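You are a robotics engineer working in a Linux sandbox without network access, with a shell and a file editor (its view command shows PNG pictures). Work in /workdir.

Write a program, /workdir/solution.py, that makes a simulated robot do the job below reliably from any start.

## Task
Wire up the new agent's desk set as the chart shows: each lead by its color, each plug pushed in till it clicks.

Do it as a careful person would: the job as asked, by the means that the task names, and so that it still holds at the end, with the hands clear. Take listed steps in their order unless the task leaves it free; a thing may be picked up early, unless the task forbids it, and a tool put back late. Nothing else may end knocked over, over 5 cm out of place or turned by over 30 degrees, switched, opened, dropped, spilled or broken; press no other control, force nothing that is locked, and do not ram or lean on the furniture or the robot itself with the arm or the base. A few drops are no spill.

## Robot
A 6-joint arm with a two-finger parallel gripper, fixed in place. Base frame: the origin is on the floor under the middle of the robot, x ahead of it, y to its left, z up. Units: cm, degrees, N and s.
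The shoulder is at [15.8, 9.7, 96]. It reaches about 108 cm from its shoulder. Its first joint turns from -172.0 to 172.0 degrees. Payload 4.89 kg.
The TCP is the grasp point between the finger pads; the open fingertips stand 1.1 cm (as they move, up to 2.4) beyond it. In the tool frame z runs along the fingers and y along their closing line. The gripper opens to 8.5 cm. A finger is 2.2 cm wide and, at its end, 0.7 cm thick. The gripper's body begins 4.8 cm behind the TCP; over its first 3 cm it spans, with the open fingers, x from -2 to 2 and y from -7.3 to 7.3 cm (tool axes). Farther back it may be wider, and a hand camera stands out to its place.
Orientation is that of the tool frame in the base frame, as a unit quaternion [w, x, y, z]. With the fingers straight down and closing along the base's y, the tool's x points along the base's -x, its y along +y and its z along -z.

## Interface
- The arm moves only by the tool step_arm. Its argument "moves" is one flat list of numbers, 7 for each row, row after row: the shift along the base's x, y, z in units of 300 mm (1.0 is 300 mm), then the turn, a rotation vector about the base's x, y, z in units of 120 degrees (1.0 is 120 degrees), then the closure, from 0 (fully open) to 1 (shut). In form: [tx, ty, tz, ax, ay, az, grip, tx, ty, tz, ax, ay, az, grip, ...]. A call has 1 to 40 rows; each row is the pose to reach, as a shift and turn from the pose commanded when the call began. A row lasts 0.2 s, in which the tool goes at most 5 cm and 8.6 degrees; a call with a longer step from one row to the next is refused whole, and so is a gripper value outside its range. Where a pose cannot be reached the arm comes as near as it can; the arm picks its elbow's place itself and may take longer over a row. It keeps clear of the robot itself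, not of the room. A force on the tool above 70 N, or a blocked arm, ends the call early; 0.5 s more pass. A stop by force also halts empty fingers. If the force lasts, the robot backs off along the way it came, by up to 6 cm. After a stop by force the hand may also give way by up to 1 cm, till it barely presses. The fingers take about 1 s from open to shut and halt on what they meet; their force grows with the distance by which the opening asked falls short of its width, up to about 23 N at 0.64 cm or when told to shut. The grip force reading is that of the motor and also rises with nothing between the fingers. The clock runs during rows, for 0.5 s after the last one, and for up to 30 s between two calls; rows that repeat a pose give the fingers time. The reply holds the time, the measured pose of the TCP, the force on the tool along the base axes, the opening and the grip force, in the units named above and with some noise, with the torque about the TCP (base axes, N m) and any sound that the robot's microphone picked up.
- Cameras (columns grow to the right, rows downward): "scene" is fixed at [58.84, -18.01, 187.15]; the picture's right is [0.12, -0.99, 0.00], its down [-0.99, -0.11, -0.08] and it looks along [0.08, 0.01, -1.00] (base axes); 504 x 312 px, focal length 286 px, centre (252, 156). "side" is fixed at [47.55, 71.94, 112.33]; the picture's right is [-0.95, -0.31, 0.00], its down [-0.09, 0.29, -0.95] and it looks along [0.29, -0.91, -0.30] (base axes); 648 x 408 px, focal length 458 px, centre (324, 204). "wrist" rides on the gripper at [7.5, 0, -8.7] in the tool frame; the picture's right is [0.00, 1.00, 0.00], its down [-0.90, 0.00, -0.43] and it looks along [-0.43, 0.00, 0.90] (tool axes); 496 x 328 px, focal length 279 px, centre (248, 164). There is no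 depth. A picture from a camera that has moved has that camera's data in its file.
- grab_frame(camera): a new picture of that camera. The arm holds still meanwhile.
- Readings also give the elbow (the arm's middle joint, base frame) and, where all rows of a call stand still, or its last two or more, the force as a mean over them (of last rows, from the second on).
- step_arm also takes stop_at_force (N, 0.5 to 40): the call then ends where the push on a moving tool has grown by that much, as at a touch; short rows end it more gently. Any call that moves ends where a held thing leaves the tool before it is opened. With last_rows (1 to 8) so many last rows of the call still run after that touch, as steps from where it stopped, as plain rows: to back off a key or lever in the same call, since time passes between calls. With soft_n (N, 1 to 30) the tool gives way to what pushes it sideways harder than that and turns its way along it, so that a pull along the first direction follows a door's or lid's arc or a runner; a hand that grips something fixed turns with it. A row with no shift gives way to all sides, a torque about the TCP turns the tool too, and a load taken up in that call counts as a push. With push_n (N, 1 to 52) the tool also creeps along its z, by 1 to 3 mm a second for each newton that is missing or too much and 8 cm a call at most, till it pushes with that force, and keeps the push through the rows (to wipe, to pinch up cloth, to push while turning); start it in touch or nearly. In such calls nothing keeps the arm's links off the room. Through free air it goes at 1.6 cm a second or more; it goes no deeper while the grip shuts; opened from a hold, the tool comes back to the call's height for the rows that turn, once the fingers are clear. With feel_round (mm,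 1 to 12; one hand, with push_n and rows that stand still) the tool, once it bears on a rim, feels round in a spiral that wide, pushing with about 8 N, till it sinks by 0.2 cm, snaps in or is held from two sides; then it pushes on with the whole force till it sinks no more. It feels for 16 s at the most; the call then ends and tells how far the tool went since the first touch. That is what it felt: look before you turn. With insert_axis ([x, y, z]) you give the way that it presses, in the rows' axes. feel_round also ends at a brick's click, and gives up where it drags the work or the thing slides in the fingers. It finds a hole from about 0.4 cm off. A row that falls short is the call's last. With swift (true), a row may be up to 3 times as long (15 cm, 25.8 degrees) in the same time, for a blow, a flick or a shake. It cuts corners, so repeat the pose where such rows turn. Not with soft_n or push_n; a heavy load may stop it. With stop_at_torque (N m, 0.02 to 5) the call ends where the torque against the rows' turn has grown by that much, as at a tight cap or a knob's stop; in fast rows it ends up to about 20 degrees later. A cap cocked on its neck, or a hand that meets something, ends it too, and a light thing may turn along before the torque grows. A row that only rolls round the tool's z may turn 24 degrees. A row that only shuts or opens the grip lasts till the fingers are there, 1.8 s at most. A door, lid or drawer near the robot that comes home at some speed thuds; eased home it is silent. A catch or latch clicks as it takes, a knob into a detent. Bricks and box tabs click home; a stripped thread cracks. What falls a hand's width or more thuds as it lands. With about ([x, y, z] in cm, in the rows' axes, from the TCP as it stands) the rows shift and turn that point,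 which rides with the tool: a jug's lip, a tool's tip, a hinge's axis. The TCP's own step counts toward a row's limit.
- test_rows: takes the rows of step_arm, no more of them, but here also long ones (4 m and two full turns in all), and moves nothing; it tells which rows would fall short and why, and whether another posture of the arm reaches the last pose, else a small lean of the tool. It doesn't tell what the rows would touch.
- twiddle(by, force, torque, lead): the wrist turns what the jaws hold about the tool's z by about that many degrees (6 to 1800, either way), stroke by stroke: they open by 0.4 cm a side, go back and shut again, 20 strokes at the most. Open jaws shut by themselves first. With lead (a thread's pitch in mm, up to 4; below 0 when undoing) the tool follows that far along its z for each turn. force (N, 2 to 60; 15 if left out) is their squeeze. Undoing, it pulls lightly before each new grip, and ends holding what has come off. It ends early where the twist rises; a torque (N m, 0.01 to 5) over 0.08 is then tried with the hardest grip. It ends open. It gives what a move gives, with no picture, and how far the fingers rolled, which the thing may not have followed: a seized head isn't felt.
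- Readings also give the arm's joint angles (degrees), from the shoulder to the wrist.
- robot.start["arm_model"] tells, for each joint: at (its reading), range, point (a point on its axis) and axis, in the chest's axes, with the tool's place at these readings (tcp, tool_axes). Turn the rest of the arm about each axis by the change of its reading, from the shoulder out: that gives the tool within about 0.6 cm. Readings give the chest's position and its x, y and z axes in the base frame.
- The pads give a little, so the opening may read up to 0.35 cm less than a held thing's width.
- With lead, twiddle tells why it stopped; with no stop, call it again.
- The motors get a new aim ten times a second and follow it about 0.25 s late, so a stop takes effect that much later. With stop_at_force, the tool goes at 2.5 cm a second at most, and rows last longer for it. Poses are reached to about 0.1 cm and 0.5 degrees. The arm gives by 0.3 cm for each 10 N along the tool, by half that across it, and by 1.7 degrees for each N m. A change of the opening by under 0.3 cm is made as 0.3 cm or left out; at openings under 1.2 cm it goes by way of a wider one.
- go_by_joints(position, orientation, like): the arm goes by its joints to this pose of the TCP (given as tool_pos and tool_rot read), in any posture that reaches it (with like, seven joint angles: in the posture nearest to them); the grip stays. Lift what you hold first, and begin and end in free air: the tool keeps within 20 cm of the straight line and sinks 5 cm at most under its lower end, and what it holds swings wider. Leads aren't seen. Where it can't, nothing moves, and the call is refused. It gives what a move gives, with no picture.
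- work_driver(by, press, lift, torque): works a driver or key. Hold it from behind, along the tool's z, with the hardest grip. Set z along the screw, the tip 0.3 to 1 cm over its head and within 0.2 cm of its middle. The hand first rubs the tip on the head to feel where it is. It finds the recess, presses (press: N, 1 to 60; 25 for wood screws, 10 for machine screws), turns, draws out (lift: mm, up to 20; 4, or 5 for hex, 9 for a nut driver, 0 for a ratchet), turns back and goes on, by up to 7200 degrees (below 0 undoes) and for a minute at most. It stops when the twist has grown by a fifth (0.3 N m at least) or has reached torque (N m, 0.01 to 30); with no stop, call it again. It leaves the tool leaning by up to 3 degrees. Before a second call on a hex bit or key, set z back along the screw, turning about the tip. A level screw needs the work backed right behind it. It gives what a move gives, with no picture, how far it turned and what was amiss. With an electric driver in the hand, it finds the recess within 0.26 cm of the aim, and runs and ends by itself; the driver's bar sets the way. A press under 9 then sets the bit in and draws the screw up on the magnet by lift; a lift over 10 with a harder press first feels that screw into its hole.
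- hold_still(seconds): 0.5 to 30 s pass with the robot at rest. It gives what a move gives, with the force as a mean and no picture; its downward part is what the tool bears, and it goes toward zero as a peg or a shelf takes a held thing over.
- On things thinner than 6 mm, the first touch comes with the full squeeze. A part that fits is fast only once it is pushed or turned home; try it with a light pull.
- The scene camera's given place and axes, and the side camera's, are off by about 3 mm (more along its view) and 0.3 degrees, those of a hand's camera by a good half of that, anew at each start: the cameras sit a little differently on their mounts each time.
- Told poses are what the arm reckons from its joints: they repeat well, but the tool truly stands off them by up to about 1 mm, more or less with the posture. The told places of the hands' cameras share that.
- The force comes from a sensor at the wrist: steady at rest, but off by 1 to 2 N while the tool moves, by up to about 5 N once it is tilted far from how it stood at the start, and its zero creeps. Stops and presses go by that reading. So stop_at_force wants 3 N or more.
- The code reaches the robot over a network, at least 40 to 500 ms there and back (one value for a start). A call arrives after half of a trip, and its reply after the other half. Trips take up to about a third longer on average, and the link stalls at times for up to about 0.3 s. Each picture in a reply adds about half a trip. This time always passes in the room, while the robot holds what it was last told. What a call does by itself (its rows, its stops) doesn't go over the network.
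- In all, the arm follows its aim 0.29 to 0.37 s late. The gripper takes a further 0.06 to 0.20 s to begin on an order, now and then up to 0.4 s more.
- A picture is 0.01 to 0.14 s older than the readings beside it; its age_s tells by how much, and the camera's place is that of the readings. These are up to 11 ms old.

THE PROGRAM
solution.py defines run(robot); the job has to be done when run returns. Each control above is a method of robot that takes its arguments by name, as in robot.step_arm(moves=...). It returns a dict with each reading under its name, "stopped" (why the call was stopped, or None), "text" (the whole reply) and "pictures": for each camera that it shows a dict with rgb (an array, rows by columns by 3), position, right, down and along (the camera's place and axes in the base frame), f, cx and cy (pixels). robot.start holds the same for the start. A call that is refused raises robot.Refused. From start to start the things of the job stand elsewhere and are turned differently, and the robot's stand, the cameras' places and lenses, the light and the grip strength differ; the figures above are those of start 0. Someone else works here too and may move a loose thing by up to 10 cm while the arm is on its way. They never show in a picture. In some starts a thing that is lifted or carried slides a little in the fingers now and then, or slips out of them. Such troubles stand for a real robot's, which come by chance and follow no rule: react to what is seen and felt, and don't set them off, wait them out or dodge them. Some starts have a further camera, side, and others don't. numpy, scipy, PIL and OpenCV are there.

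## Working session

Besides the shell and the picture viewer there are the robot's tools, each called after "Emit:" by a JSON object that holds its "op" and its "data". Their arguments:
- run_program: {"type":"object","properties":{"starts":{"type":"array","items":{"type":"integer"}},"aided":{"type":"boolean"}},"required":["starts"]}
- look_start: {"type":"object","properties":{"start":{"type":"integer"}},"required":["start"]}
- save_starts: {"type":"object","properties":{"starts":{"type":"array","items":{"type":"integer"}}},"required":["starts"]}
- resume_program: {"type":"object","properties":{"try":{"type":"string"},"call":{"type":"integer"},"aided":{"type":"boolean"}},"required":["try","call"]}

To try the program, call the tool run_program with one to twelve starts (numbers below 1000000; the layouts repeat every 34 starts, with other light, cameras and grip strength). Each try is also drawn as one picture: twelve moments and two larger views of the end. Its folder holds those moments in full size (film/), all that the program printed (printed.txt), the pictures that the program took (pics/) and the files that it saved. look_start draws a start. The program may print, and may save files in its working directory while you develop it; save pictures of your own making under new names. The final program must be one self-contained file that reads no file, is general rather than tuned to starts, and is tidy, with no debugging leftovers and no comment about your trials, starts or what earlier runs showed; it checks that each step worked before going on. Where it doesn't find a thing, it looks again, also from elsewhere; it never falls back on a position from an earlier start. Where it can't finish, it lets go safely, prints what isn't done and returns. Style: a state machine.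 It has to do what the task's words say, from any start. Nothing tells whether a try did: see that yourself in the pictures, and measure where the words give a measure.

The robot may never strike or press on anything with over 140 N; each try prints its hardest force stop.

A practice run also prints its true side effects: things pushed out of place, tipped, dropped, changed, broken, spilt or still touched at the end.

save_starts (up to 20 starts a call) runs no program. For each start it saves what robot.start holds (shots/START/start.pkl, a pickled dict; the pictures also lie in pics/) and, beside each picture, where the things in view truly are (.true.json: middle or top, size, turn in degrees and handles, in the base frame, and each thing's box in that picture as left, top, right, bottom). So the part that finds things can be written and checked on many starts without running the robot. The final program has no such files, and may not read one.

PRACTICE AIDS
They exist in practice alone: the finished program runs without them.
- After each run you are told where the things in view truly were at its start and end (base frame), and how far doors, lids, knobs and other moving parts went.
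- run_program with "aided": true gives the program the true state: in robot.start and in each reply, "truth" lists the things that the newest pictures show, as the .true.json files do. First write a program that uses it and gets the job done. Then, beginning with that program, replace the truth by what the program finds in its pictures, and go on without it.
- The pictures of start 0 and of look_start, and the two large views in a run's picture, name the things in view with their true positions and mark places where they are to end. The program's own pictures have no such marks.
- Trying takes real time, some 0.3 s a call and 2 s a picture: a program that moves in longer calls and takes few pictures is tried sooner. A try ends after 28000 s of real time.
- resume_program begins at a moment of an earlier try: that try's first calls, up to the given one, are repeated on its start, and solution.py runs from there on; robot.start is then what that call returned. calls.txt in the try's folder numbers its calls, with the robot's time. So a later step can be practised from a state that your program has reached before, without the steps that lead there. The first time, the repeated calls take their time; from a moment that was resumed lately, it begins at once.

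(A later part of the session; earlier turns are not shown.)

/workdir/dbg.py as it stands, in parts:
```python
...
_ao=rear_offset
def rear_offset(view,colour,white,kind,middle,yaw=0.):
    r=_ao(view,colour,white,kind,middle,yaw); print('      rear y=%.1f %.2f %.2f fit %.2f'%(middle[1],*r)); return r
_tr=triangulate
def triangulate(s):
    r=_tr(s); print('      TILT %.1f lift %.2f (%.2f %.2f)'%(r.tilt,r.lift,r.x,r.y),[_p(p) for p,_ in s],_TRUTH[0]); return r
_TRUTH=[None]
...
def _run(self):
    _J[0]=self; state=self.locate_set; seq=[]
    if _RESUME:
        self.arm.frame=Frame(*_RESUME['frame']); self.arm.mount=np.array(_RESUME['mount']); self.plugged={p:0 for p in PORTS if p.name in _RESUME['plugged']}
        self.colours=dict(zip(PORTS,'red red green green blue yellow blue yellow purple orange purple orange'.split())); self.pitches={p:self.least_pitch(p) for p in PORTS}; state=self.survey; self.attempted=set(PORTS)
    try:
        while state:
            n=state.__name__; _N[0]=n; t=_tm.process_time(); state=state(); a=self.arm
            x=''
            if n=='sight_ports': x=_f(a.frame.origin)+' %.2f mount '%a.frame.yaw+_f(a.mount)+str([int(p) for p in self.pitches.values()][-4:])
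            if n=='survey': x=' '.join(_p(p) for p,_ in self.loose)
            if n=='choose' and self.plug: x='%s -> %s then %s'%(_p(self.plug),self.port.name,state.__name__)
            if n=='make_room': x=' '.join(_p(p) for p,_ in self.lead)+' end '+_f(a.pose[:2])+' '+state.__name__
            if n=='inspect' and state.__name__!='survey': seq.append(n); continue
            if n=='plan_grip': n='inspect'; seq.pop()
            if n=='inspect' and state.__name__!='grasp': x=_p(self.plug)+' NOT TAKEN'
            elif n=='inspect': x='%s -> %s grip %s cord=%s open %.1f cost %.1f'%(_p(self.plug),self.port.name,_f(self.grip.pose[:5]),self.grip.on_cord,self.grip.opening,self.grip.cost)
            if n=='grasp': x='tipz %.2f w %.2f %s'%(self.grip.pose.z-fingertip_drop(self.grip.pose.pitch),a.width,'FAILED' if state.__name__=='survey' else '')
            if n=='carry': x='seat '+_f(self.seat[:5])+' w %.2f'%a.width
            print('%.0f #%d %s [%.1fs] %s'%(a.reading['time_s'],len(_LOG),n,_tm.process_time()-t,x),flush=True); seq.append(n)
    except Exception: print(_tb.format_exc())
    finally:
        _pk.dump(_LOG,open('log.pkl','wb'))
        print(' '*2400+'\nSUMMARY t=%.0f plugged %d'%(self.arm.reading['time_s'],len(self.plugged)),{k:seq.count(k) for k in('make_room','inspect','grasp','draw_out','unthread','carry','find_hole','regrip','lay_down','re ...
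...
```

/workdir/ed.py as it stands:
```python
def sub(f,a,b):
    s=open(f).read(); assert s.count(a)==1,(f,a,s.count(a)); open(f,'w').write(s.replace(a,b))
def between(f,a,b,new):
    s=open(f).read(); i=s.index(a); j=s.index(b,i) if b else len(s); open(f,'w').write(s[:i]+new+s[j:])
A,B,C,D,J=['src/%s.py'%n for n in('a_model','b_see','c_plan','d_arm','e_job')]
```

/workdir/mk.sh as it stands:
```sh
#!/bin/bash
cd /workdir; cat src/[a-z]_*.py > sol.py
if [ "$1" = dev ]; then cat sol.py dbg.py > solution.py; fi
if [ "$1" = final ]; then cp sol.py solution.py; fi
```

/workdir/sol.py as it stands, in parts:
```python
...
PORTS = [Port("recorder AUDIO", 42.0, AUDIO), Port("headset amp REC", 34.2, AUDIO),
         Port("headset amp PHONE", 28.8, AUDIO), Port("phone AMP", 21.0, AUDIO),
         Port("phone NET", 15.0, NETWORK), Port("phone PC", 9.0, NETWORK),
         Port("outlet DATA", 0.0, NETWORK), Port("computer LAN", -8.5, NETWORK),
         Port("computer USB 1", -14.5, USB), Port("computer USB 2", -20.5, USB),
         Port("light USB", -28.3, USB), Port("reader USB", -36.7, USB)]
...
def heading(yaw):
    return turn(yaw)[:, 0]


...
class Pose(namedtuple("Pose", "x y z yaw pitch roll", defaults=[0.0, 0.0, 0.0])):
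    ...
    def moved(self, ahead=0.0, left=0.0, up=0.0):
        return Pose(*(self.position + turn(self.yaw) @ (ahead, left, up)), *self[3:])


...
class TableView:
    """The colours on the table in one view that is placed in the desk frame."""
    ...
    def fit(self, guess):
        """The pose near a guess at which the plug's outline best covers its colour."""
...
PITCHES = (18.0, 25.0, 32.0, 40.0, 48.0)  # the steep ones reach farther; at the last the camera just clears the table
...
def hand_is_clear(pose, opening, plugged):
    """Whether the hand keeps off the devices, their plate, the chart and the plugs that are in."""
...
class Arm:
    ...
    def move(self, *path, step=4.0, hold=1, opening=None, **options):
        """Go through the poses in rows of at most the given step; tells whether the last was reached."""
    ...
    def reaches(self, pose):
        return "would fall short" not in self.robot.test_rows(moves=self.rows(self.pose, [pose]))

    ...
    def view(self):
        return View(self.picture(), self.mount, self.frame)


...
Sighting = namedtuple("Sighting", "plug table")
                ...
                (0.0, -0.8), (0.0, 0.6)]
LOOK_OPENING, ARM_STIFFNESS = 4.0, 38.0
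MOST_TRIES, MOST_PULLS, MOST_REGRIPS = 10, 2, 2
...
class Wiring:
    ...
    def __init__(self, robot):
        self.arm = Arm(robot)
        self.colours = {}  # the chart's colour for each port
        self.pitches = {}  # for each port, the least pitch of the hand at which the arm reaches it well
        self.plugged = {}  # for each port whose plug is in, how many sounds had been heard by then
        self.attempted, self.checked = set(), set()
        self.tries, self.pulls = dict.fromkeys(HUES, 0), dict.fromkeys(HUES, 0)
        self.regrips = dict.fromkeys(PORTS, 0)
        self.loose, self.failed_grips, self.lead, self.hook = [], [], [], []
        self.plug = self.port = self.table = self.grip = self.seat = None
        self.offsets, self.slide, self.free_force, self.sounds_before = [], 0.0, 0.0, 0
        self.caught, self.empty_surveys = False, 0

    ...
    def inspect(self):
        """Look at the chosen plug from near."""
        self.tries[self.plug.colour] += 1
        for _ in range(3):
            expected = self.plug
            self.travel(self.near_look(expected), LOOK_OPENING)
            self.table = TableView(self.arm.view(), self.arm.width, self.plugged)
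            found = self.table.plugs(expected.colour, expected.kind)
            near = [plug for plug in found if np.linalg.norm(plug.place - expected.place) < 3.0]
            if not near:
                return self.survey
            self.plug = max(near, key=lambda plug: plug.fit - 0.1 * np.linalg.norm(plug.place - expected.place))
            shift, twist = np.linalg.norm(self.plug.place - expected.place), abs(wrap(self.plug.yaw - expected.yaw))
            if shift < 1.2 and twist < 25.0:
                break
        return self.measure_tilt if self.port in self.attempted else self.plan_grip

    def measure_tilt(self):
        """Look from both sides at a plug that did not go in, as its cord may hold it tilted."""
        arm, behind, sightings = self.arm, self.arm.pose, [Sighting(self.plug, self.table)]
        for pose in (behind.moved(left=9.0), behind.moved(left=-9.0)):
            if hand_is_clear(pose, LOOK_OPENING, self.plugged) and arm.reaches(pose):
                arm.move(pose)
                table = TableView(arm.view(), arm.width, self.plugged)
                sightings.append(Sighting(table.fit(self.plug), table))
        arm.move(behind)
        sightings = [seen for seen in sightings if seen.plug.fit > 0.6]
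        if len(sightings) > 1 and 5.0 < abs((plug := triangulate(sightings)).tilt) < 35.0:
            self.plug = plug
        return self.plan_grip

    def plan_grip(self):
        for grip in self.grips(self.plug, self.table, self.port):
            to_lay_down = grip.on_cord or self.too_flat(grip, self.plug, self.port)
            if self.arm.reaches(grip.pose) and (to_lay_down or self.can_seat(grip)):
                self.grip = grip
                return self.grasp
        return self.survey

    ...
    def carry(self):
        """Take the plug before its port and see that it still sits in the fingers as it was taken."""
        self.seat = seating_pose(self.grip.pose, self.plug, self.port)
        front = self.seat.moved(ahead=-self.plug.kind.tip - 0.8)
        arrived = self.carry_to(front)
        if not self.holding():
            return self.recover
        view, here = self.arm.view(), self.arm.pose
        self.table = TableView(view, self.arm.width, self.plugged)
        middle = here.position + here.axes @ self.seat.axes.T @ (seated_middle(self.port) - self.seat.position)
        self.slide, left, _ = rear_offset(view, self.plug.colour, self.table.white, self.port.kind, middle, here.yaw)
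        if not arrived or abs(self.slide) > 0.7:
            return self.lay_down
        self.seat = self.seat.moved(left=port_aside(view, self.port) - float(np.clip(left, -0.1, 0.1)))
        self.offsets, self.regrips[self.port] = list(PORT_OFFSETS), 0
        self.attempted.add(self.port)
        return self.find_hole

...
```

```bash
cd /workdir; rm -rf src_026; cp -r src src_026; cat > /tmp/e4.py <<'EOF'
from ed import *
between(B,'def triangulate','def rear_offset','''def triangulate(behind, aside):
    """A plug with its true place and tilt, from how it seems to lie flat in a view from behind and one from aside."""
    middles = [np.append(plug.place, plug.kind.height / 2) for plug, _ in (behind, aside)]
    ray, other_ray = behind.table.view.position - middles[0], aside.table.view.position - middles[1]
    plug, normal = behind.plug, np.cross(other_ray, heading(aside.plug.yaw))
    axis = np.cross(np.cross(ray, heading(plug.yaw)), normal)
    dx, dy, lift = ray * (normal @ (middles[1] - middles[0])) / (normal @ ray)
    tilt = np.degrees(np.arctan(axis[2] / (axis @ heading(plug.yaw))))
    return plug._replace(x=plug.x + dx, y=plug.y + dy, lift=lift, tilt=tilt)


''')
sub(J,'self.attempted, self.checked = set(), set()','self.checked = set()')
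sub(J,'''        self.attempted.add(self.port)
''','')
between(J,'        return self.measure_tilt if','    def plan_grip','''        return self.measure_tilt

    def measure_tilt(self):
        """Look at the plug from aside, as its cord may hold it tilted; the other side has to bear that out."""
        arm, behind, found = self.arm, self.arm.pose, []
        for pose in (behind.moved(left=9.0, up=1.0), behind.moved(left=-9.0, up=1.0)):
            if hand_is_clear(pose, LOOK_OPENING, self.plugged) and arm.reaches(pose):
                arm.move(behind.moved(up=1.0), pose)
                table = TableView(arm.view(), arm.width, self.plugged)
                if (seen := table.fit(self.plug)).fit > 0.6:
                    found.append(triangulate(Sighting(self.plug, self.table), Sighting(seen, table)))
                    if abs(found[-1].tilt) < SLIGHT_TILT:
                        break
        arm.move(behind, hold=0)
        plug = min(found, key=lambda plug: abs(plug.tilt), default=self.plug)
        if SLIGHT_TILT < abs(plug.tilt) < 30.0 and -0.15 < plug.lift < 1.2:
            self.plug = plug._replace(tilt=min(plug.tilt, PITCHES[-1] - self.pitches[self.port]))
        return self.plan_grip

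''')
sub(J,'LOOK_OPENING, ARM_STIFFNESS = 4.0, 38.0','LOOK_OPENING, ARM_STIFFNESS, SLIGHT_TILT = 4.0, 38.0, 2.5')
sub('dbg.py',"; self.attempted=set(PORTS)","")
sub('dbg.py',"def triangulate(s):\n    r=_tr(s);","def triangulate(*s):\n    r=_tr(*s);")
sub('dbg.py',"if n=='inspect' and state.__name__!='survey': seq.append(n); continue","if n=='measure_tilt' or n=='inspect' and state.__name__!='survey': continue")
sub('dbg.py',"if n=='plan_grip': n='inspect'; seq.pop()","if n=='plan_grip': n='inspect'")
EOF
python /tmp/e4.py; ./mk.sh dev; python -c "import solution"; cat ir.py
```

```text
"""irregular events of runs: ir.py 009 [starts]"""
import sys,glob,re
runs=[f'runs/{sys.argv[1]}_start{s}' for s in sys.argv[2:]] or sorted(glob.glob(f'runs/{sys.argv[1]}_*'),key=lambda r:int(r.split('start')[1]))
for r in runs:
    L=[l.strip() for l in open(r+'/printed.txt') if l.strip()]; out=[]; last=''; fh=0; k=''; sv=0
    for l in L:
        m=re.match(r'(\d+) #(\d+) (\w+) \[.*?\] ?(.*)',l)
        if m:
            n,x=m[3],m[4]
            if n=='inspect':
                last='#%s %s'%(m[2],x.split(' -> ')[0]); c=re.search(r'cost ([\d.]+)',x)
                if 'NOT' in x: out.append(last)
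                elif 'cord=True' in x: out.append(last+' CORD')
                elif float(c[1])>1.4: out.append(last+' c'+c[1])
            if n=='survey' and int(m[2])-int(k or 0)>3: sv+=1
            if n=='grasp' and 'FAILED' in x: out.append(last+' GRASPFAIL '+x[:17])
            if n=='carry': fh=0
            if n=='find_hole' and fh>0: out.append('#%s rim x%d'%(m[2],fh))
            if n in('recover','regrip','unthread') or n=='lay_down' and prev!='draw_out': out.append('#%s t%s %s after %s'%(m[2],m[1],n.upper(),prev))
            prev=n; k=m[2]
        elif l.startswith('call'):
            if re.search('pop|thud|crack',l): out.append('#%s %s'%(k,l.split()[-1].upper()))
            if ' 13.0 stopped' in l: fh+=1
            if ' 7.0 stopped' in l or 'None stopped' in l: out.append('#%s stop %s'%(k,re.sub(r'stopped in row \d+: ','',l[5:])[:75]))
        elif l.startswith('rear') and prev=='grasp' and abs(float(l.split()[2]))>0.27: out.append('#%s %s'%(k,l))
        elif l.startswith(('Not done','Traceback')): out.append(l[:60])
    print(r.split('start')[1],L[-1].split('{')[0][8:],'long surveys',sv,'|',' | '.join(out))
```

Emit:
{"op": "run_program", "data": {"starts": [643962,504411,56239,149378,323652,467998,161732,603411,132253,637081,344723,625211]}}

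```text
start 643962: the program ran to its end; ended at 980 s after 570 calls; force stops 0; side effects: none; picture: runs/027_start643962/film.png
truly, at the start (base frame, cm): red lead middle [62.1, 2.8, 74.3]; red plug middle [73.7, 3.1, 74.5], turned -104.0 degrees; red plug middle [72.3, -2.8, 74.5], turned -104.0 degrees; green lead middle [63.2, 22.9, 74.3]; green plug middle [74.4, 20.0, 74.5], turned -119.0 degrees; green plug middle [71.5, 14.7, 74.5], turned -119.0 degrees; blue lead middle [54.9, -29.1, 74.3]; blue plug middle [65.1, -23.6, 74.7], turned -77.0 degrees; blue plug middle [66.5, -29.5, 74.6], turned -77.0 degrees; yellow lead middle [65.6, -23.9, 74.3]; yellow plug middle [72.9, -14.9, 74.6], turned -54.0 degrees; yellow plug middle [76.4, -19.8, 74.6], turned -54.0 degrees; purple lead middle [55.4, -58.6, 74.3]; purple plug middle [63.3, -50.5, 74.5], turned -60.0 degrees; purple plug middle [66.3, -55.7, 74.5], turned -60.0 degrees; orange lead middle [60.4, -37.0, 74.3]
truly, at the end (base frame, cm): red lead middle [69.4, 13.5, 75.8]; red plug middle [80.4, 16.5, 77.3], turned -90.0 degrees; red plug middle [80.4, 8.7, 77.3], turned -90.0 degrees; green lead middle [69.3, -0.6, 75.8]; green plug middle [80.4, 3.3, 77.3], turned -90.0 degrees; green plug middle [80.3, -4.5, 77.3], turned -90.0 degrees; blue lead middle [69.8, -17.5, 75.8]; blue plug middle [80.3, -10.6, 77.3], turned -90.0 degrees; blue plug middle [80.3, -25.6, 77.3], turned -90.0 degrees; yellow lead middle [70.0, -25.3, 75.7]; yellow plug middle [80.3, -16.5, 77.3], turned -90.0 degrees; yellow plug middle [80.3, -34.0, 77.3], turned -90.0 degrees; purple lead middle [69.6, -46.8, 75.8]; purple plug middle [80.1, -40.1, 77.3], turned -90.0 degrees; purple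 plug middle [80.1, -53.8, 77.3], turned -90.0 degrees; orange lead middle [69.8, -54.1, 75.7]
                                                                                                                                                                                                                                                                                                                                                                                                                                                                                                                                                                                                                                                                                                                                                                                                                                                                                                                                                                                                                                                                                                                                                                                                                                                                                                                                                                                                                                                                                                                                                                                                                                                                                                                                                                                                                                                                                                                                                                                                                                                                                                                                                                                                                                                                                                                                                                                                 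                                                             
SUMMARY t=980 plugged 12 {'make_room': 4, 'inspect': 17, 'grasp': 17, 'draw_out': 5, 'carry': 12, 'find_hole': 12, 'lay_down': 5} []

start 504411: the program ran to its end; ended at 973 s after 527 calls; force stops 0; side effects: none; picture: runs/027_start504411/film.png
truly, at the start (base frame, cm): red lead middle [61.6, 1.3, 74.4]; red plug middle [73.7, 3.8, 74.5], turned -92.0 degrees; red plug middle [71.9, -2.0, 74.5], turned -91.0 degrees; green lead middle [50.8, 8.8, 74.3]; green plug middle [62.4, 8.7, 74.5], turned -105.0 degrees; green plug middle [60.8, 3.0, 74.6], turned -108.0 degrees; blue lead middle [62.0, -19.8, 74.3]; blue plug middle [73.3, -22.5, 74.6], turned -119.0 degrees; blue plug middle [70.4, -27.8, 74.6], turned -119.0 degrees; yellow lead middle [57.1, -4.9, 74.4]; yellow plug middle [67.8, -5.8, 74.7], turned -115.0 degrees; yellow plug middle [67.3, -11.7, 74.6], turned -112.0 degrees; purple lead middle [60.6, -57.0, 74.3]; purple plug middle [68.1, -48.4, 74.5], turned -56.0 degrees; purple plug middle [71.4, -53.3, 74.5], turned -56.0 degrees; orange lead middle [54.8, -42.5, 74.3]
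truly, at the end (base frame, cm): red lead middle [64.9, 16.4, 75.4]; red plug middle [75.3, 21.5, 77.3], turned -90.0 degrees; red plug middle [75.3, 13.7, 77.3], turned -90.0 degrees; green lead middle [65.2, 4.5, 76.0]; green plug middle [75.3, 8.3, 77.3], turned 90.0 degrees; green plug middle [75.3, 0.5, 77.3], turned 90.0 degrees; blue lead middle [64.7, -12.9, 75.7]; blue plug middle [75.3, -5.5, 77.3], turned -90.0 degrees; blue plug middle [75.3, -20.5, 77.3], turned -90.0 degrees; yellow lead middle [65.2, -19.2, 76.3]; yellow plug middle [75.3, -11.5, 77.4], turned -90.0 degrees; yellow plug middle [75.3, -29.0, 77.3], turned -90.0 degrees; purple lead middle [64.6, -41.9, 75.8]; purple plug middle [75.1, -35.0, 77.3], turned -90.0 degrees; purple plug middle [75.1, -48.8, 77.3], turned -90.0 degrees; orange lead middle [64.8, -49.1, 75.8]
                                                                                                                                                                                                                                                                                                                                                                                                                                                                                                                                                                                                                                                                                                                                                                                                                                                                                                                                                                                                                                                                                                                                                                                                                                                                                                                                                                                                                                                                                                                                                                                               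                                                                                                                                                                                                                                                                                                                                                                                                                                                                                                                                                                                                                                                                                                                                                                                                                                   
SUMMARY t=973 plugged 12 {'make_room': 4, 'inspect': 14, 'grasp': 14, 'draw_out': 2, 'unthread': 1, 'carry': 12, 'find_hole': 12, 'regrip': 1, 'lay_down': 2} []

start 56239: the program ran to its end; ended at 920 s after 585 calls; force stops 0; side effects: none; picture: runs/027_start56239/film.png
truly, at the start (base frame, cm): red lead middle [59.3, -19.0, 74.3]; red plug middle [70.3, -15.2, 74.5], turned -86.0 degrees; red plug middle [70.7, -21.2, 74.5], turned -86.0 degrees; green lead middle [61.6, 1.0, 74.3]; green plug middle [72.2, 5.5, 74.5], turned -82.0 degrees; green plug middle [73.1, -0.4, 74.5], turned -82.0 degrees; blue lead middle [57.0, -44.5, 74.3]; blue plug middle [66.9, -38.5, 74.6], turned -74.0 degrees; blue plug middle [68.6, -44.2, 74.6], turned -74.0 degrees; yellow lead middle [62.1, -30.4, 74.3]; yellow plug middle [73.5, -28.2, 74.6], turned -94.0 degrees; yellow plug middle [73.0, -34.2, 74.6], turned -94.0 degrees; purple lead middle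 [52.9, -69.7, 74.3]; purple plug middle [60.9, -61.7, 74.5], turned -61.0 degrees; purple plug middle [63.9, -66.9, 74.5], turned -61.0 degrees; orange lead middle [58.1, -53.7, 74.3]
truly, at the end (base frame, cm): red lead middle [69.3, 2.2, 75.8]; red plug middle [80.3, 6.5, 77.3], turned -90.0 degrees; red plug middle [80.3, -1.3, 77.3], turned -90.0 degrees; green lead middle [69.4, -11.2, 75.7]; green plug middle [80.3, -6.7, 77.3], turned -90.0 degrees; green plug middle [80.4, -14.5, 77.3], turned -90.0 degrees; blue lead middle [69.7, -28.0, 75.8]; blue plug middle [80.3, -20.5, 77.3], turned -90.0 degrees; blue plug middle [80.3, -35.5, 77.3], turned -90.0 degrees; yellow lead middle [70.0, -35.3, 75.7]; yellow plug middle [80.3, -26.5, 77.3], turned -90.0 degrees; yellow plug middle [80.3, -44.0, 77.3], turned -90.0 degrees; purple lead middle [69.5, -56.9, 75.7]; purple plug middle [80.1, -50.0, 77.3], turned -90.0 degrees; purple plug middle [80.0, -63.8, 77.2], turned -90.0 degrees; orange lead middle [69.8, -64.1, 75.9]
                                                                                                                                                                                                                                                                                                                                                                                                                                                                                                                                                                                                                                                                                                                                                                                                                                                                                                                                                                                                                                                                                                                                                                                                                                                                                                                                                                                                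                                                                                                                                                                                                                                                                                                                                                                                                                                                                                                                                                                                                                                                                                                                                                                                                                                                                                                                                                                                                                              
SUMMARY t=920 plugged 12 {'make_room': 3, 'inspect': 15, 'grasp': 15, 'draw_out': 2, 'carry': 13, 'find_hole': 13, 'regrip': 6, 'lay_down': 2, 'recover': 1} ['pop']

start 149378: the program ran to its end; ended at 763 s after 480 calls; force stops 0; side effects: none; picture: runs/027_start149378/film.png
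truly, at the start (base frame, cm): red lead middle [60.9, 2.1, 74.3]; red plug middle [72.0, 6.2, 74.5], turned -79.0 degrees; red plug middle [72.0, -0.1, 74.5], turned -86.0 degrees; green lead middle [65.3, 11.5, 74.3]; green plug middle [75.8, 16.4, 74.5], turned -80.0 degrees; green plug middle [76.9, 10.5, 74.5], turned -80.0 degrees; blue lead middle [64.8, -18.9, 74.3]; blue plug middle [76.2, -20.9, 74.6], turned -115.0 degrees; blue plug middle [73.6, -26.4, 74.6], turned -115.0 degrees; yellow lead middle [66.7, -8.3, 74.3]; yellow plug middle [78.3, -7.8, 74.6], turned -99.0 degrees; yellow plug middle [76.9, -13.7, 74.6], turned -103.0 degrees; purple lead middle [67.2, -48.7, 74.3]; purple plug middle [78.8, -47.7, 74.5], turned -99.0 degrees; purple plug middle [77.0, -53.6, 74.5], turned -98.0 degrees; orange lead middle [63.9, -44.0, 74.4]
truly, at the end (base frame, cm): red lead middle [69.3, 17.6, 75.8]; red plug middle [80.3, 21.5, 77.3], turned -90.0 degrees; red plug middle [80.3, 13.7, 77.3], turned -90.0 degrees; green lead middle [69.4, 3.5, 75.7]; green plug middle [80.3, 8.3, 77.3], turned -90.0 degrees; green plug middle [80.3, 0.5, 77.3], turned -90.0 degrees; blue lead middle [69.6, -13.0, 75.8]; blue plug middle [80.1, -5.5, 77.3], turned -90.0 degrees; blue plug middle [80.3, -20.5, 77.3], turned -90.0 degrees; yellow lead middle [70.0, -20.3, 75.7]; yellow plug middle [80.3, -11.5, 77.3], turned -90.0 degrees; yellow plug middle [80.3, -29.0, 77.3], turned -90.0 degrees; purple lead middle [70.1, -44.0, 75.9]; purple plug middle [80.1, -35.0, 77.3], turned -90.0 degrees; purple plug middle [80.1, -48.8, 77.3], turned -90.0 degrees; orange lead middle [69.9, -48.0, 75.9]
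                                                                                                                                                                                                                                                                                                                                                                                                                                                                                                                                                                                                                                                                                                                                                                                                                                                                                                                                                                                                                                                                                                                                                                                                                                                                                                                                                                                                                                                                                                                                                                                                                                                                                                                                                                                                                                                                                                                                                                                                                                                                                                                                                                                                                                                                                                                                                                                                                                                              
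SUMMARY t=763 plugged 12 {'make_room': 2, 'inspect': 14, 'grasp': 14, 'draw_out': 2, 'carry': 12, 'find_hole': 12, 'lay_down': 2} []

start 323652: the program ran to its end; ended at 911 s after 529 calls; force stops 0; side effects: none; picture: runs/027_start323652/film.png
truly, at the start (base frame, cm): red lead middle [49.4, -7.7, 74.3]; red plug middle [60.3, -3.7, 74.5], turned -85.0 degrees; red plug middle [60.9, -9.7, 74.5], turned -85.0 degrees; green lead middle [46.6, 7.4, 74.3]; green plug middle [57.7, 11.0, 74.5], turned -87.0 degrees; green plug middle [58.0, 5.0, 74.5], turned -87.0 degrees; blue lead middle [51.0, -32.2, 74.3]; blue plug middle [62.6, -31.8, 74.6], turned -102.0 degrees; blue plug middle [61.2, -37.8, 74.6], turned -107.0 degrees; yellow lead middle [53.6, -24.3, 74.3]; yellow plug middle [64.8, -20.9, 74.6], turned -85.0 degrees; yellow plug middle [64.7, -26.7, 74.6], turned -88.0 degrees; purple lead middle [53.0, -62.5, 74.3]; purple plug middle [64.2, -64.7, 74.5], turned -116.0 degrees; purple plug middle [61.6, -70.0, 74.5], turned -116.0 degrees; orange lead middle [49.3, -46.3, 74.3]
truly, at the end (base frame, cm): red lead middle [59.3, 7.7, 75.8]; red plug middle [70.3, 11.5, 77.3], turned -90.0 degrees; red plug middle [70.4, 3.7, 77.3], turned -90.0 degrees; green lead middle [59.5, -5.9, 75.8]; green plug middle [70.3, -1.7, 77.3], turned -90.0 degrees; green plug middle [70.3, -9.5, 77.3], turned -90.0 degrees; blue lead middle [59.7, -22.9, 75.7]; blue plug middle [70.3, -15.5, 77.3], turned -90.0 degrees; blue plug middle [70.3, -30.5, 77.3], turned -90.0 degrees; yellow lead middle [60.0, -30.4, 75.8]; yellow plug middle [70.3, -21.5, 77.3], turned -90.0 degrees; yellow plug middle [70.3, -39.0, 77.3],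 turned -90.0 degrees; purple lead middle [59.6, -51.9, 75.8]; purple plug middle [70.1, -45.0, 77.3], turned -90.0 degrees; purple plug middle [70.1, -58.8, 77.3], turned -90.0 degrees; orange lead middle [59.8, -59.1, 75.8]
                                                                                                                                                                                                                                                                                                                                                                                                                                                                                                                                                                                                                                                                                                                                                                                                                                                                                                                                                                                                                                                                                                                                                                                                                                                                                                                                                                                                                                                                                                                                                                                                                                                                                                                                                                                                                                                                                                                                                                                                                                                                                                                                                                                                                                                              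                                                                                                                                                                                   
SUMMARY t=911 plugged 12 {'make_room': 3, 'inspect': 15, 'grasp': 15, 'draw_out': 3, 'carry': 12, 'find_hole': 12, 'regrip': 1, 'lay_down': 3} []

start 467998: the program ran to its end; ended at 1197 s after 717 calls; force stops 0; side effects: none; picture: runs/027_start467998/film.png
truly, at the start (base frame, cm): red lead middle [61.8, 0.0, 74.3]; red plug middle [71.5, 6.4, 74.5], turned -72.0 degrees; red plug middle [73.3, 0.7, 74.5], turned -72.0 degrees; green lead middle [49.2, 10.3, 74.3]; green plug middle [60.8, 9.2, 74.5], turned -110.0 degrees; green plug middle [58.7, 3.6, 74.6], turned -110.0 degrees; blue lead middle [54.6, -17.7, 74.5]; blue plug middle [66.0, -19.7, 74.7], turned -115.0 degrees; blue plug middle [63.5, -25.1, 74.6], turned -115.0 degrees; yellow lead middle [58.1, -12.4, 74.3]; yellow plug middle [68.0, -6.5, 74.6], turned -74.0 degrees; yellow plug middle [69.7, -12.3, 74.6], turned -74.0 degrees; purple lead middle [58.7, -57.6, 74.3]; purple plug middle [69.9, -55.9, 74.5], turned -97.0 degrees; purple plug middle [69.2, -61.9, 74.5], turned -97.0 degrees; orange lead middle [54.2, -36.2, 74.3]
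truly, at the end (base frame, cm): red lead middle [64.3, 17.3, 75.8]; red plug middle [75.4, 21.5, 77.3], turned -90.0 degrees; red plug middle [75.4, 13.7, 77.3], turned -90.0 degrees; green lead middle [64.4, 3.7, 75.8]; green plug middle [75.3, 8.3, 77.3], turned -90.0 degrees; green plug middle [75.4, 0.5, 77.3], turned -90.0 degrees; blue lead middle [64.7, -12.9, 75.8]; blue plug middle [75.3, -5.5, 77.3], turned -90.0 degrees; blue plug middle [75.3, -20.5, 77.3], turned -90.0 degrees; yellow lead middle [65.0, -20.3, 75.7]; yellow plug middle [75.3, -11.5, 77.3], turned -90.0 degrees; yellow plug middle [75.3, -29.0, 77.3], turned -90.0 degrees; purple lead middle [64.6, -41.8, 75.7]; purple plug middle [75.1, -35.0, 77.3], turned -90.0 degrees; purple plug middle [75.1, -48.8, 77.3], turned -90.0 degrees; orange lead middle [64.8, -49.1, 75.8]
                                                                                                                                                                                                                                                                                                                                                                                                                                                                                                                                                                                                                                                                                                                                                                                                                                                                                                                                                                                                                                                                                                                                                                                                                                                                                                                                                                                                                                                                                                                                                                                             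                                                                                                                                                                                                                                                                                                                                                                                                                                                                                                                                                                                                                                                                                                                                                                                                                                
SUMMARY t=1197 plugged 12 {'make_room': 3, 'inspect': 18, 'grasp': 18, 'draw_out': 4, 'carry': 13, 'find_hole': 13, 'regrip': 5, 'lay_down': 4, 'recover': 1} ['pop']

start 161732: the program ran to its end; ended at 635 s after 420 calls; force stops 0; side effects: none; picture: runs/027_start161732/film.png
truly, at the start (base frame, cm): red lead middle [66.6, 0.5, 74.3]; red plug middle [78.1, -1.1, 74.5], turned -113.0 degrees; red plug middle [75.8, -6.6, 74.5], turned -113.0 degrees; green lead middle [63.6, 23.8, 74.3]; green plug middle [74.4, 19.5, 74.5], turned -127.0 degrees; green plug middle [70.8, 14.7, 74.5], turned -127.0 degrees; blue lead middle [65.8, -27.5, 74.3]; blue plug middle [76.9, -30.7, 74.6], turned -121.0 degrees; blue plug middle [73.8, -35.8, 74.6], turned -121.0 degrees; yellow lead middle [60.3, -15.2, 74.3]; yellow plug middle [71.4, -18.1, 74.6], turned -120.0 degrees; yellow plug middle [68.5, -23.3, 74.6], turned -120.0 degrees; purple lead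 middle [57.4, -65.0, 74.3]; purple plug middle [65.9, -57.4, 74.5], turned -64.0 degrees; purple plug middle [68.6, -62.8, 74.5], turned -64.0 degrees; orange lead middle [51.4, -44.5, 74.2]
truly, at the end (base frame, cm): red lead middle [69.3, 12.5, 75.8]; red plug middle [80.3, 16.5, 77.3], turned -90.0 degrees; red plug middle [80.3, 8.7, 77.3], turned -90.0 degrees; green lead middle [69.3, -0.7, 75.8]; green plug middle [80.3, 3.3, 77.3], turned -90.0 degrees; green plug middle [80.3, -4.5, 77.3], turned -90.0 degrees; blue lead middle [69.7, -18.0, 75.7]; blue plug middle [80.3, -10.5, 77.3], turned -90.0 degrees; blue plug middle [80.3, -25.5, 77.3], turned -90.0 degrees; yellow lead middle [69.9, -25.3, 75.8]; yellow plug middle [80.3, -16.5, 77.3], turned -90.0 degrees; yellow plug middle [80.3, -34.0, 77.3], turned -90.0 degrees; purple lead middle [69.6, -46.8, 75.7]; purple plug middle [80.1, -40.0, 77.3], turned -90.0 degrees; purple plug middle [80.1, -53.8, 77.3], turned -90.0 degrees; orange lead middle [69.8, -54.1, 75.9]
                                                                                                                                                                                                                                                                                                                                                                                                                                                                                                                                                                                                                                                                                                                                                                                                                                                                                                                                                                                                                                                                                                                                                                                                                                                                                                                                                                                           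                                                                                                                                                                                                                                                                                                                                                                                                                                                                                                                                                                                                                                                                                                                                                                                                                                                                                                                                                                                                                                                                                                 
SUMMARY t=635 plugged 12 {'make_room': 2, 'inspect': 12, 'grasp': 12, 'carry': 12, 'find_hole': 12} []

start 603411: the program ran to its end; ended at 798 s after 505 calls; force stops 0; side effects: none; picture: runs/027_start603411/film.png
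truly, at the start (base frame, cm): red lead middle [61.4, -1.7, 74.3]; red plug middle [70.8, 4.6, 74.5], turned -70.0 degrees; red plug middle [73.2, -0.9, 74.5], turned -75.0 degrees; green lead middle [66.6, 17.1, 74.3]; green plug middle [75.1, 24.9, 74.5], turned -63.0 degrees; green plug middle [77.9, 19.6, 74.5], turned -62.0 degrees; blue lead middle [64.4, -25.7, 74.5]; blue plug middle [75.6, -22.5, 74.6], turned -90.0 degrees; blue plug middle [75.5, -28.5, 74.6], turned -89.0 degrees; yellow lead middle [67.7, -13.3, 74.3]; yellow plug middle [79.6, -11.6, 74.6], turned -92.0 degrees; yellow plug middle [77.9, -16.5, 74.6], turned -91.0 degrees; purple lead middle [57.1, -45.3, 74.3]; purple plug middle [68.5, -45.5, 74.5], turned -107.0 degrees; purple plug middle [66.7, -51.3, 74.5], turned -107.0 degrees; orange lead middle [61.5, -33.2, 74.4]
truly, at the end (base frame, cm): red lead middle [74.3, 17.6, 75.8]; red plug middle [85.3, 21.5, 77.3], turned -90.0 degrees; red plug middle [85.3, 13.7, 77.3], turned -90.0 degrees; green lead middle [74.3, 4.4, 75.8]; green plug middle [85.3, 8.3, 77.3], turned -90.0 degrees; green plug middle [85.3, 0.5, 77.3], turned -90.0 degrees; blue lead middle [74.8, -13.4, 75.7]; blue plug middle [85.3, -5.5, 77.3], turned -90.0 degrees; blue plug middle [85.3, -20.5, 77.3], turned -90.0 degrees; yellow lead middle [75.0, -20.3, 75.7]; yellow plug middle [85.3, -11.5, 77.3], turned -90.0 degrees; yellow plug middle [85.3, -29.0, 77.3], turned -90.0 degrees; purple lead middle [74.6, -41.7, 75.8]; purple plug middle [85.1, -35.0, 77.3], turned -90.0 degrees; purple plug middle [85.1, -48.8, 77.3], turned -90.0 degrees; orange lead middle [74.8, -48.9, 75.7]
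                                                                                                                                                                                                                                                                                                                                                                                                                                                                                                                                                                                                                                                                                                                                                                                                                                                                                                                                                                                                                                                                                                                                                                                                                                                                                                                                                                                                                                                                                                                                                                                                                                                                                                                                                                                                                                                                                                                                                                                                                                                                                                                                                                                                                                                                                                                                                                                                                                               
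SUMMARY t=798 plugged 12 {'make_room': 2, 'inspect': 14, 'grasp': 14, 'draw_out': 2, 'unthread': 1, 'carry': 12, 'find_hole': 12, 'lay_down': 2} []

start 132253: the program ran to its end; ended at 767 s after 466 calls; force stops 0; side effects: none; picture: runs/027_start132253/film.png
truly, at the start (base frame, cm): red lead middle [53.8, 9.0, 74.3]; red plug middle [65.0, 11.8, 74.5], turned -91.0 degrees; red plug middle [64.9, 5.8, 74.5], turned -91.0 degrees; green lead middle [51.6, 26.2, 74.3]; green plug middle [63.1, 27.3, 74.5], turned -100.0 degrees; green plug middle [62.1, 21.3, 74.5], turned -100.0 degrees; blue lead middle [59.9, -16.2, 74.5]; blue plug middle [71.2, -13.5, 74.6], turned -91.0 degrees; blue plug middle [70.9, -19.5, 74.7], turned -91.0 degrees; yellow lead middle [54.9, 0.3, 74.3]; yellow plug middle [66.4, -1.0, 74.6], turned -112.0 degrees; yellow plug middle [64.2, -6.6, 74.6], turned -112.0 degrees; purple lead middle [54.7, -48.2, 74.3]; purple plug middle [63.9, -41.5, 74.5], turned -69.0 degrees; purple plug middle [66.0, -47.1, 74.5], turned -69.0 degrees; orange lead middle [60.4, -22.6, 74.3]
truly, at the end (base frame, cm): red lead middle [64.3, 22.7, 75.8]; red plug middle [75.3, 18.7, 77.3], turned -90.0 degrees; green lead middle [64.3, 9.3, 75.8]; green plug middle [75.3, 13.3, 77.3], turned -90.0 degrees; blue lead middle [64.7, -8.0, 75.7]; blue plug middle [75.3, -0.5, 77.3], turned -90.0 degrees; blue plug middle [75.3, -15.5, 77.3], turned -90.0 degrees; yellow lead middle [64.9, -15.3, 75.8]; yellow plug middle [75.3, -6.5, 77.3], turned -90.0 degrees; yellow plug middle [75.3, -24.0, 77.3], turned -90.0 degrees; purple lead middle [64.6, -36.8, 75.8]; purple plug middle [75.1, -30.0, 77.3], turned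 -90.0 degrees; purple plug middle [75.1, -43.8, 77.3], turned -90.0 degrees; orange lead middle [64.8, -44.1, 75.8]; orange plug middle [75.1, -36.0, 77.3], turned -90.0 degrees; orange plug middle [75.1, -52.2, 77.3], turned -90.0 degrees
                                                                                                                                                                                                                                                                                                                                                                                                                                                                                                                                                                                                                                                                                                                                                                                                                                                                                                                                                                                                                                                                                                                                                                                                                                                                                                                                                                                                                                                                                                                                                                                                                                                                                                                                                                                                                                                                                                                                                                                                                                                                                                                                                                                                                                               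                                                                                                                                                                                                                                             
SUMMARY t=767 plugged 12 {'make_room': 3, 'inspect': 12, 'grasp': 12, 'carry': 12, 'find_hole': 12} []

start 637081: the program ran to its end; ended at 671 s after 435 calls; force stops 0; side effects: none; picture: runs/027_start637081/film.png
truly, at the start (base frame, cm): red lead middle [65.9, -12.2, 74.3]; red plug middle [77.3, -10.0, 74.5], turned -94.0 degrees; red plug middle [76.9, -16.0, 74.5], turned -94.0 degrees; green lead middle [57.1, 0.6, 74.3]; green plug middle [68.6, 0.2, 74.5], turned -107.0 degrees; green plug middle [66.9, -5.6, 74.5], turned -107.0 degrees; blue lead middle [65.6, -42.2, 74.3]; blue plug middle [74.4, -34.8, 74.6], turned -65.0 degrees; blue plug middle [77.0, -40.2, 74.6], turned -65.0 degrees; yellow lead middle [65.0, -29.6, 74.3]; yellow plug middle [74.7, -23.3, 74.6], turned -72.0 degrees; yellow plug middle [76.5, -29.0, 74.6], turned -72.0 degrees; purple lead middle [52.7, -53.7, 74.3]; purple plug middle [64.1, -54.6, 74.5], turned -110.0 degrees; purple plug middle [62.0, -60.2, 74.5], turned -110.0 degrees; orange lead middle [61.8, -52.3, 74.3]
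truly, at the end (base frame, cm): red lead middle [69.3, 2.5, 75.8]; red plug middle [80.3, 6.5, 77.3], turned -90.0 degrees; red plug middle [80.3, -1.3, 77.3], turned -90.0 degrees; green lead middle [69.6, -12.1, 75.7]; green plug middle [80.3, -6.7, 77.3], turned -90.0 degrees; green plug middle [80.3, -14.5, 77.3], turned -90.0 degrees; blue lead middle [69.7, -28.0, 75.7]; blue plug middle [80.3, -20.5, 77.3], turned -90.0 degrees; blue plug middle [80.3, -35.5, 77.3], turned -90.0 degrees; yellow lead middle [69.9, -35.3, 75.8]; yellow plug middle [80.3, -26.5, 77.3], turned -90.0 degrees; yellow plug middle [80.3, -44.0, 77.3], turned -90.0 degrees; purple lead middle [69.6, -56.8, 75.7]; purple plug middle [80.1, -50.0, 77.3], turned -90.0 degrees; purple plug middle [80.1, -63.8, 77.3], turned -90.0 degrees; orange lead middle [69.9, -64.5, 75.6]
                                                                                                                                                                                                                                                                                                                                                                                                                                                                                                                                                                                                                                                                                                                                                                                                                                                                                                                                                                                                                                                                                                                                                                                                                                                                                                                                                                                                                                                                                                                                                                                         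                                                                                                                                                                                                                                                                                                                                                                                                                                                                                                                                                                                                                                                                                                                                                                                                                                                                                      
SUMMARY t=670 plugged 12 {'make_room': 2, 'inspect': 12, 'grasp': 12, 'carry': 12, 'find_hole': 12, 'regrip': 1} []

start 344723: the program ran to its end; ended at 812 s after 493 calls; force stops 0; side effects: none; picture: runs/027_start344723/film.png
truly, at the start (base frame, cm): red lead middle [60.4, -8.5, 74.3]; red plug middle [70.5, -2.7, 74.5], turned -75.0 degrees; red plug middle [72.0, -8.5, 74.5], turned -76.0 degrees; green lead middle [47.2, -1.8, 74.3]; green plug middle [57.8, 3.1, 74.5], turned -80.0 degrees; green plug middle [58.8, -2.9, 74.5], turned -80.0 degrees; blue lead middle [51.9, -26.2, 74.3]; blue plug middle [63.3, -24.2, 74.6], turned -95.0 degrees; blue plug middle [62.8, -30.2, 74.6], turned -95.0 degrees; yellow lead middle [60.7, -15.8, 74.5]; yellow plug middle [71.8, -13.3, 74.6], turned -94.0 degrees; yellow plug middle [71.9, -19.6, 74.6], turned -96.0 degrees; purple lead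 middle [47.8, -60.4, 74.3]; purple plug middle [55.6, -52.1, 74.5], turned -59.0 degrees; purple plug middle [58.7, -57.3, 74.5], turned -59.0 degrees; orange lead middle [56.2, -47.6, 74.3]
truly, at the end (base frame, cm): red lead middle [64.3, 12.6, 75.7]; red plug middle [75.3, 16.5, 77.3], turned -90.0 degrees; red plug middle [75.3, 8.7, 77.3], turned -90.0 degrees; green lead middle [64.3, -0.7, 75.8]; green plug middle [75.3, 3.3, 77.3], turned -90.0 degrees; green plug middle [75.3, -4.5, 77.3], turned -90.0 degrees; blue lead middle [64.7, -17.9, 75.8]; blue plug middle [75.3, -10.5, 77.3], turned -90.0 degrees; blue plug middle [75.3, -25.5, 77.3], turned -90.0 degrees; yellow lead middle [65.0, -25.3, 75.7]; yellow plug middle [75.3, -16.5, 77.3], turned -90.0 degrees; yellow plug middle [75.3, -34.0, 77.3], turned -90.0 degrees; purple lead middle [64.6, -46.9, 75.8]; purple plug middle [75.1, -40.0, 77.3], turned -90.0 degrees; purple plug middle [75.1, -53.8, 77.3], turned -90.0 degrees; orange lead middle [64.8, -53.8, 75.7]
                                                                                                                                                                                                                                                                                                                                                                                                                                                                                                                                                                                                                                                                                                                                                                                                                                                                                                                                                                                                                                                                                                                                                                                                                                                                                                                                                                                           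                                                                                                                                                                                                                                                                                                                                                                                                                                                                                                                                                                                                                                                                                                                                                                                                                                                                                                                                                                                                                                                                   
SUMMARY t=812 plugged 12 {'make_room': 3, 'inspect': 13, 'grasp': 13, 'draw_out': 1, 'carry': 12, 'find_hole': 12, 'lay_down': 1} []

start 625211: the program ran to its end; ended at 794 s after 457 calls; force stops 0; side effects: none; picture: runs/027_start625211/film.png
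truly, at the start (base frame, cm): red lead middle [56.2, -14.7, 74.3]; red plug middle [67.0, -10.2, 74.5], turned -82.0 degrees; red plug middle [67.7, -16.2, 74.5], turned -82.0 degrees; green lead middle [41.1, 3.8, 74.2]; green plug middle [52.6, 5.4, 74.5], turned -97.0 degrees; green plug middle [51.8, -0.6, 74.5], turned -97.0 degrees; blue lead middle [44.5, -31.3, 74.3]; blue plug middle [56.0, -29.9, 74.6], turned -98.0 degrees; blue plug middle [55.1, -35.8, 74.6], turned -98.0 degrees; yellow lead middle [52.5, -25.6, 74.3]; yellow plug middle [62.6, -21.7, 74.6], turned -74.0 degrees; yellow plug middle [64.3, -27.5, 74.6], turned -74.0 degrees; purple lead middle [41.6, -53.7, 74.2]; purple plug middle [52.3, -49.7, 74.5], turned -85.0 degrees; purple plug middle [52.8, -55.6, 74.5], turned -85.0 degrees; orange lead middle [54.7, -57.5, 74.4]
truly, at the end (base frame, cm): red lead middle [59.3, 7.6, 75.8]; red plug middle [70.3, 11.5, 77.3], turned -90.0 degrees; red plug middle [70.3, 3.7, 77.3], turned -90.0 degrees; green lead middle [59.4, -6.6, 75.8]; green plug middle [70.3, -1.7, 77.3], turned -90.0 degrees; green plug middle [70.3, -9.5, 77.3], turned -90.0 degrees; blue lead middle [59.7, -22.9, 75.7]; blue plug middle [70.3, -15.5, 77.3], turned -90.0 degrees; blue plug middle [70.3, -30.5, 77.3], turned -90.0 degrees; yellow lead middle [60.1, -29.3, 75.7]; yellow plug middle [70.3, -21.5, 77.3], turned -90.0 degrees; yellow plug middle [70.3, -39.0, 77.3], turned -90.0 degrees; purple lead middle [59.6, -51.6, 75.8]; purple plug middle [70.1, -45.0, 77.3], turned -90.0 degrees; purple plug middle [70.1, -58.8, 77.3], turned -90.0 degrees; orange lead middle [59.8, -59.1, 75.7]
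                                                                                                                                                                                                                                                                                                                                                                                                                                                                                                                                                                                                                                                                                                                                                                                                                                                                                                                                                                                                                                                                                                                                                                                                                                                                                                                                                                                                                                                                                                                                                                                                                                                                                                                                                                                                                                                                                                                                                                                                                                                                                                                                                                                                                                                                                                                                                                                                                                                              
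SUMMARY t=794 plugged 12 {'make_room': 2, 'inspect': 13, 'grasp': 13, 'draw_out': 1, 'carry': 12, 'find_hole': 12, 'lay_down': 1} []
```

```bash
cd /workdir; python ir.py 027 | cut -c1-700; echo; grep -h TILT runs/027_*/printed.txt | awk '{t=$2; if (t>2.5||t<-2.5) print}' | cut -c1-140;  grep -h TILT runs/027_*/printed.txt | wc -l; grep -v '^\s*$' runs/027_start149378/printed.txt | grep -A22 'phone NET grip' | tail -24 | cut -c1-150; grep 'rear y=15' runs/027_start149378/printed.txt
```

```text
56239 t=920 plugged 12  long surveys 0 | #42 ora(-21.2 -20.6 0 f0.92) c1.5 | #43 rim x1 | #78 gre(-20.4 40.0 87 f0.93) CORD | #81 gre(-14.7 40.5 43 f0.93) CORD | #81 stop (-19.53 35.77 3.19) F (1.70 -0.20 0.00) w 0.27 7.0 the force on the tool ch | #81 POP | #85 t772 REGRIP after press_home | #87 t789 REGRIP after check_ports | #87 t792 RECOVER after regrip | #94 t840 REGRIP after check_ports | #96 t858 REGRIP after check_ports | #98 t875 REGRIP after check_ports | #106 t907 REGRIP after check_ports
132253 t=767 plugged 12  long surveys 0 | 
149378 t=763 plugged 12  long surveys 0 | #27 gre(-19.4 33.8 21 f0.92) CORD | #77 pur(-2.5 -33.4 -4 f0.93) CORD
161732 t=635 plugged 12  long surveys 0 | #51 yel(-18.4 11.3 78 f0.86) c5.2
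323652 t=911 plugged 12  long surveys 0 | #33 gre(-20.0 41.3 81 f0.91) CORD | #75 yel(-19.8 7.0 15 f0.86) CORD | #82 yel(-20.3 9.6 84 f0.90) CORD | #85 yel(-15.5 9.9 54 f0.93) c5.3 | #91 t879 REGRIP after check_ports
344723 t=812 plugged 12  long surveys 1 | #69 pur(-20.2 -31.9 6 f0.83) CORD
467998 t=1197 plugged 12  long surveys 11 | #96 gre(-18.7 38.5 -5 f0.87) CORD | #96 gre(-18.7 38.5 -5 f0.87) GRASPFAIL tipz 0.08 w 1.60  | #102 gre(-18.7 38.5 -5 f0.87) CORD | #109 gre(-20.0 40.1 72 f0.93) CORD | #112 gre(-14.8 40.3 44 f0.93) CORD | #112 POP | #112 stop (-19.47 34.89 3.49) F (-0.90 -0.60 0.00) w 0.32 7.0 the force on the tool c | #116 gre(-16.7 38.1 54 f0.92) CORD | #122 t1039 REGRIP after check_ports | #122 t1043 RECOVER after regrip | #131 t1107 REGRIP after check_ports | #133 t1127 REGRIP after check_ports | #135 t1146 REGRIP after check_ports | #143 t1182 REGRIP after check_ports
504411 t=973 plugged 12  long surveys 0 | #37 rim x1 | #59 yel(-17.0 19.1 71 f0.88) CORD | #63 yel(-13.9 13.2 3 f0.91) c5.4 | #63 rear y=9.1 0.32 0.04 fit 0.92 | #67 red(-22.5 23.5 97 f0.86) CORD | #79 t837 UNTHREAD after grasp | #92 t942 REGRIP after check_ports
603411 t=798 plugged 12  long surveys 1 | #67 pur(-22.3 -31.5 -91 f0.87) CORD | #75 blu(-13.2 -4.4 71 f0.80) CORD | #83 t709 UNTHREAD after grasp
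625211 t=794 plugged 12  long surveys 0 | #42 gre(-21.3 37.6 74 f0.93) CORD | #79 rim x1
637081 t=670 plugged 12  long surveys 0 | #12 ora(-9.3 -20.5 -7 f0.91) c1.5 | #13 rim x1 | #53 t443 REGRIP after press_home
643962 t=980 plugged 12  long surveys 0 | #21 ora(-9.6 -12.7 62 f0.90) CORD | #38 pur(-20.4 -35.3 -88 f0.90) CORD | #43 pur(-11.7 -33.3 -47 f0.93) CORD | #75 blu(-21.9 0.8 9 f0.91) CORD | #91 blu(-17.5 -0.1 0 f0.84) CORD

      TILT 4.0 lift 0.12 (-4.93 6.93) ['yel(-4.8 6.9 -13 f0.93)', 'yel(-4.8 6.8 -15 f0.83)'] None
      TILT -2.9 lift -0.00 (-12.94 38.76) ['gre(-12.9 38.8 40 f0.93)', 'gre(-13.0 38.7 42 f0.88)'] None
      TILT 6.7 lift 0.18 (-19.89 6.97) ['yel(-19.8 7.0 15 f0.86)', 'yel(-19.7 6.9 11 f0.79)'] None
      TILT 2.7 lift 0.13 (-20.54 -3.99) ['blu(-20.5 -4.1 -85 f0.89)', 'blu(-20.6 -4.1 -86 f0.90)'] None
      TILT -8.0 lift 0.30 (-16.71 38.13) ['gre(-16.6 38.3 54 f0.92)', 'gre(-16.4 38.2 60 f0.88)'] None
      TILT -6.1 lift 0.34 (-16.73 38.11) ['gre(-16.6 38.3 54 f0.92)', 'gre(-16.7 38.5 50 f0.87)'] None
      TILT -11.0 lift 0.35 (-13.87 13.19) ['yel(-13.6 13.2 3 f0.91)', 'yel(-13.5 13.0 12 f0.85)'] None
      TILT -13.5 lift 0.21 (-13.76 13.21) ['yel(-13.6 13.2 3 f0.91)', 'yel(-13.6 13.4 -7 f0.79)'] None
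      TILT -2.6 lift -0.05 (-18.49 13.06) ['red(-18.5 13.1 -101 f0.90)', 'red(-18.5 13.0 -100 f0.87)'] None
176
452 #56 inspect [0.1s] blu(-20.4 3.7 -10 f0.91) -> phone NET grip (-21.24 3.85 2.76 -10.37 18.00) cord=False open 2.7 cost 0.0
      fingers 1.3 at z 0.18 -> z 0.19 w 1.48 F (-0.12 -0.07 0.56)
      fingers 0.0 at z 0.19 -> z 0.19 w 1.48 F (-0.14 -0.09 0.55)
462 #56 grasp [0.0s] tipz 0.19 w 1.48 
      rear y=15.0 0.08 0.00 fit 0.96
476 #57 carry [0.2s] seat (-2.30 15.03 5.53 0.00 17.77) w 1.48
      call (-4.00 15.04 5.54) F (0.10 -0.10 0.00) w 1.48 8.0  
      call (-3.04 15.05 5.52) F (-5.72 -0.46 0.74) w 1.48 13.0  
480 #57 find_hole [0.0s] 
      call (-2.34 15.04 5.47) F (6.00 -1.80 -0.20) w 1.48 13.179850284297254 stopped in row 8: the force on the tool changed by as much as was aske sn
      call (-2.35 15.04 5.46) F (4.17 -0.93 -0.13) w 1.48 None  
484 #57 press_home [0.0s] 
487 #57 release [0.0s] 
493 #59 survey [1.0s] ora(-6.1 -22.2 18 f0.87) ora(-8.6 -17.0 23 f0.85) blu(-20.5 -1.9 -84 f0.87) pur(-2.7 -27.2 -9 f0.88) pur(-4.6 -33.1 -9 f0.83)
493 #59 choose [0.3s] blu(-20.5 -1.9 -84 f0.87) -> outlet DATA then inspect
      TILT 1.1 lift 0.02 (-20.57 -2.08) ['blu(-20.6 -2.1 -84 f0.86)', 'blu(-20.6 -2.0 -84 f0.91)'] None
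502 #61 inspect [0.1s] blu(-20.6 -2.1 -84 f0.86) -> outlet DATA grip (-20.66 -1.25 2.76 -83.67 18.00) cord=False open 2.7 cost 0.0
      fingers 1.3 at z 0.17 -> z 0.18 w 1.48 F (1.00 -0.21 -0.38)
      fingers 0.0 at z 0.18 -> z 0.18 w 1.48 F (1.04 -0.19 -0.38)
512 #61 grasp [0.0s] tipz 0.18 w 1.48 
      rear y=0.0 0.04 0.04 fit 0.95
523 #62 carry [0.2s] seat (-2.30 -0.02 5.52 0.00 18.01) w 1.52
      call (-4.06 0.05 5.51) F (-0.70 0.20 0.50) w 1.52 8.0  
      rear y=15.0 0.08 0.00 fit 0.96
      rear y=15.0 0.00 0.04 fit 0.96
```

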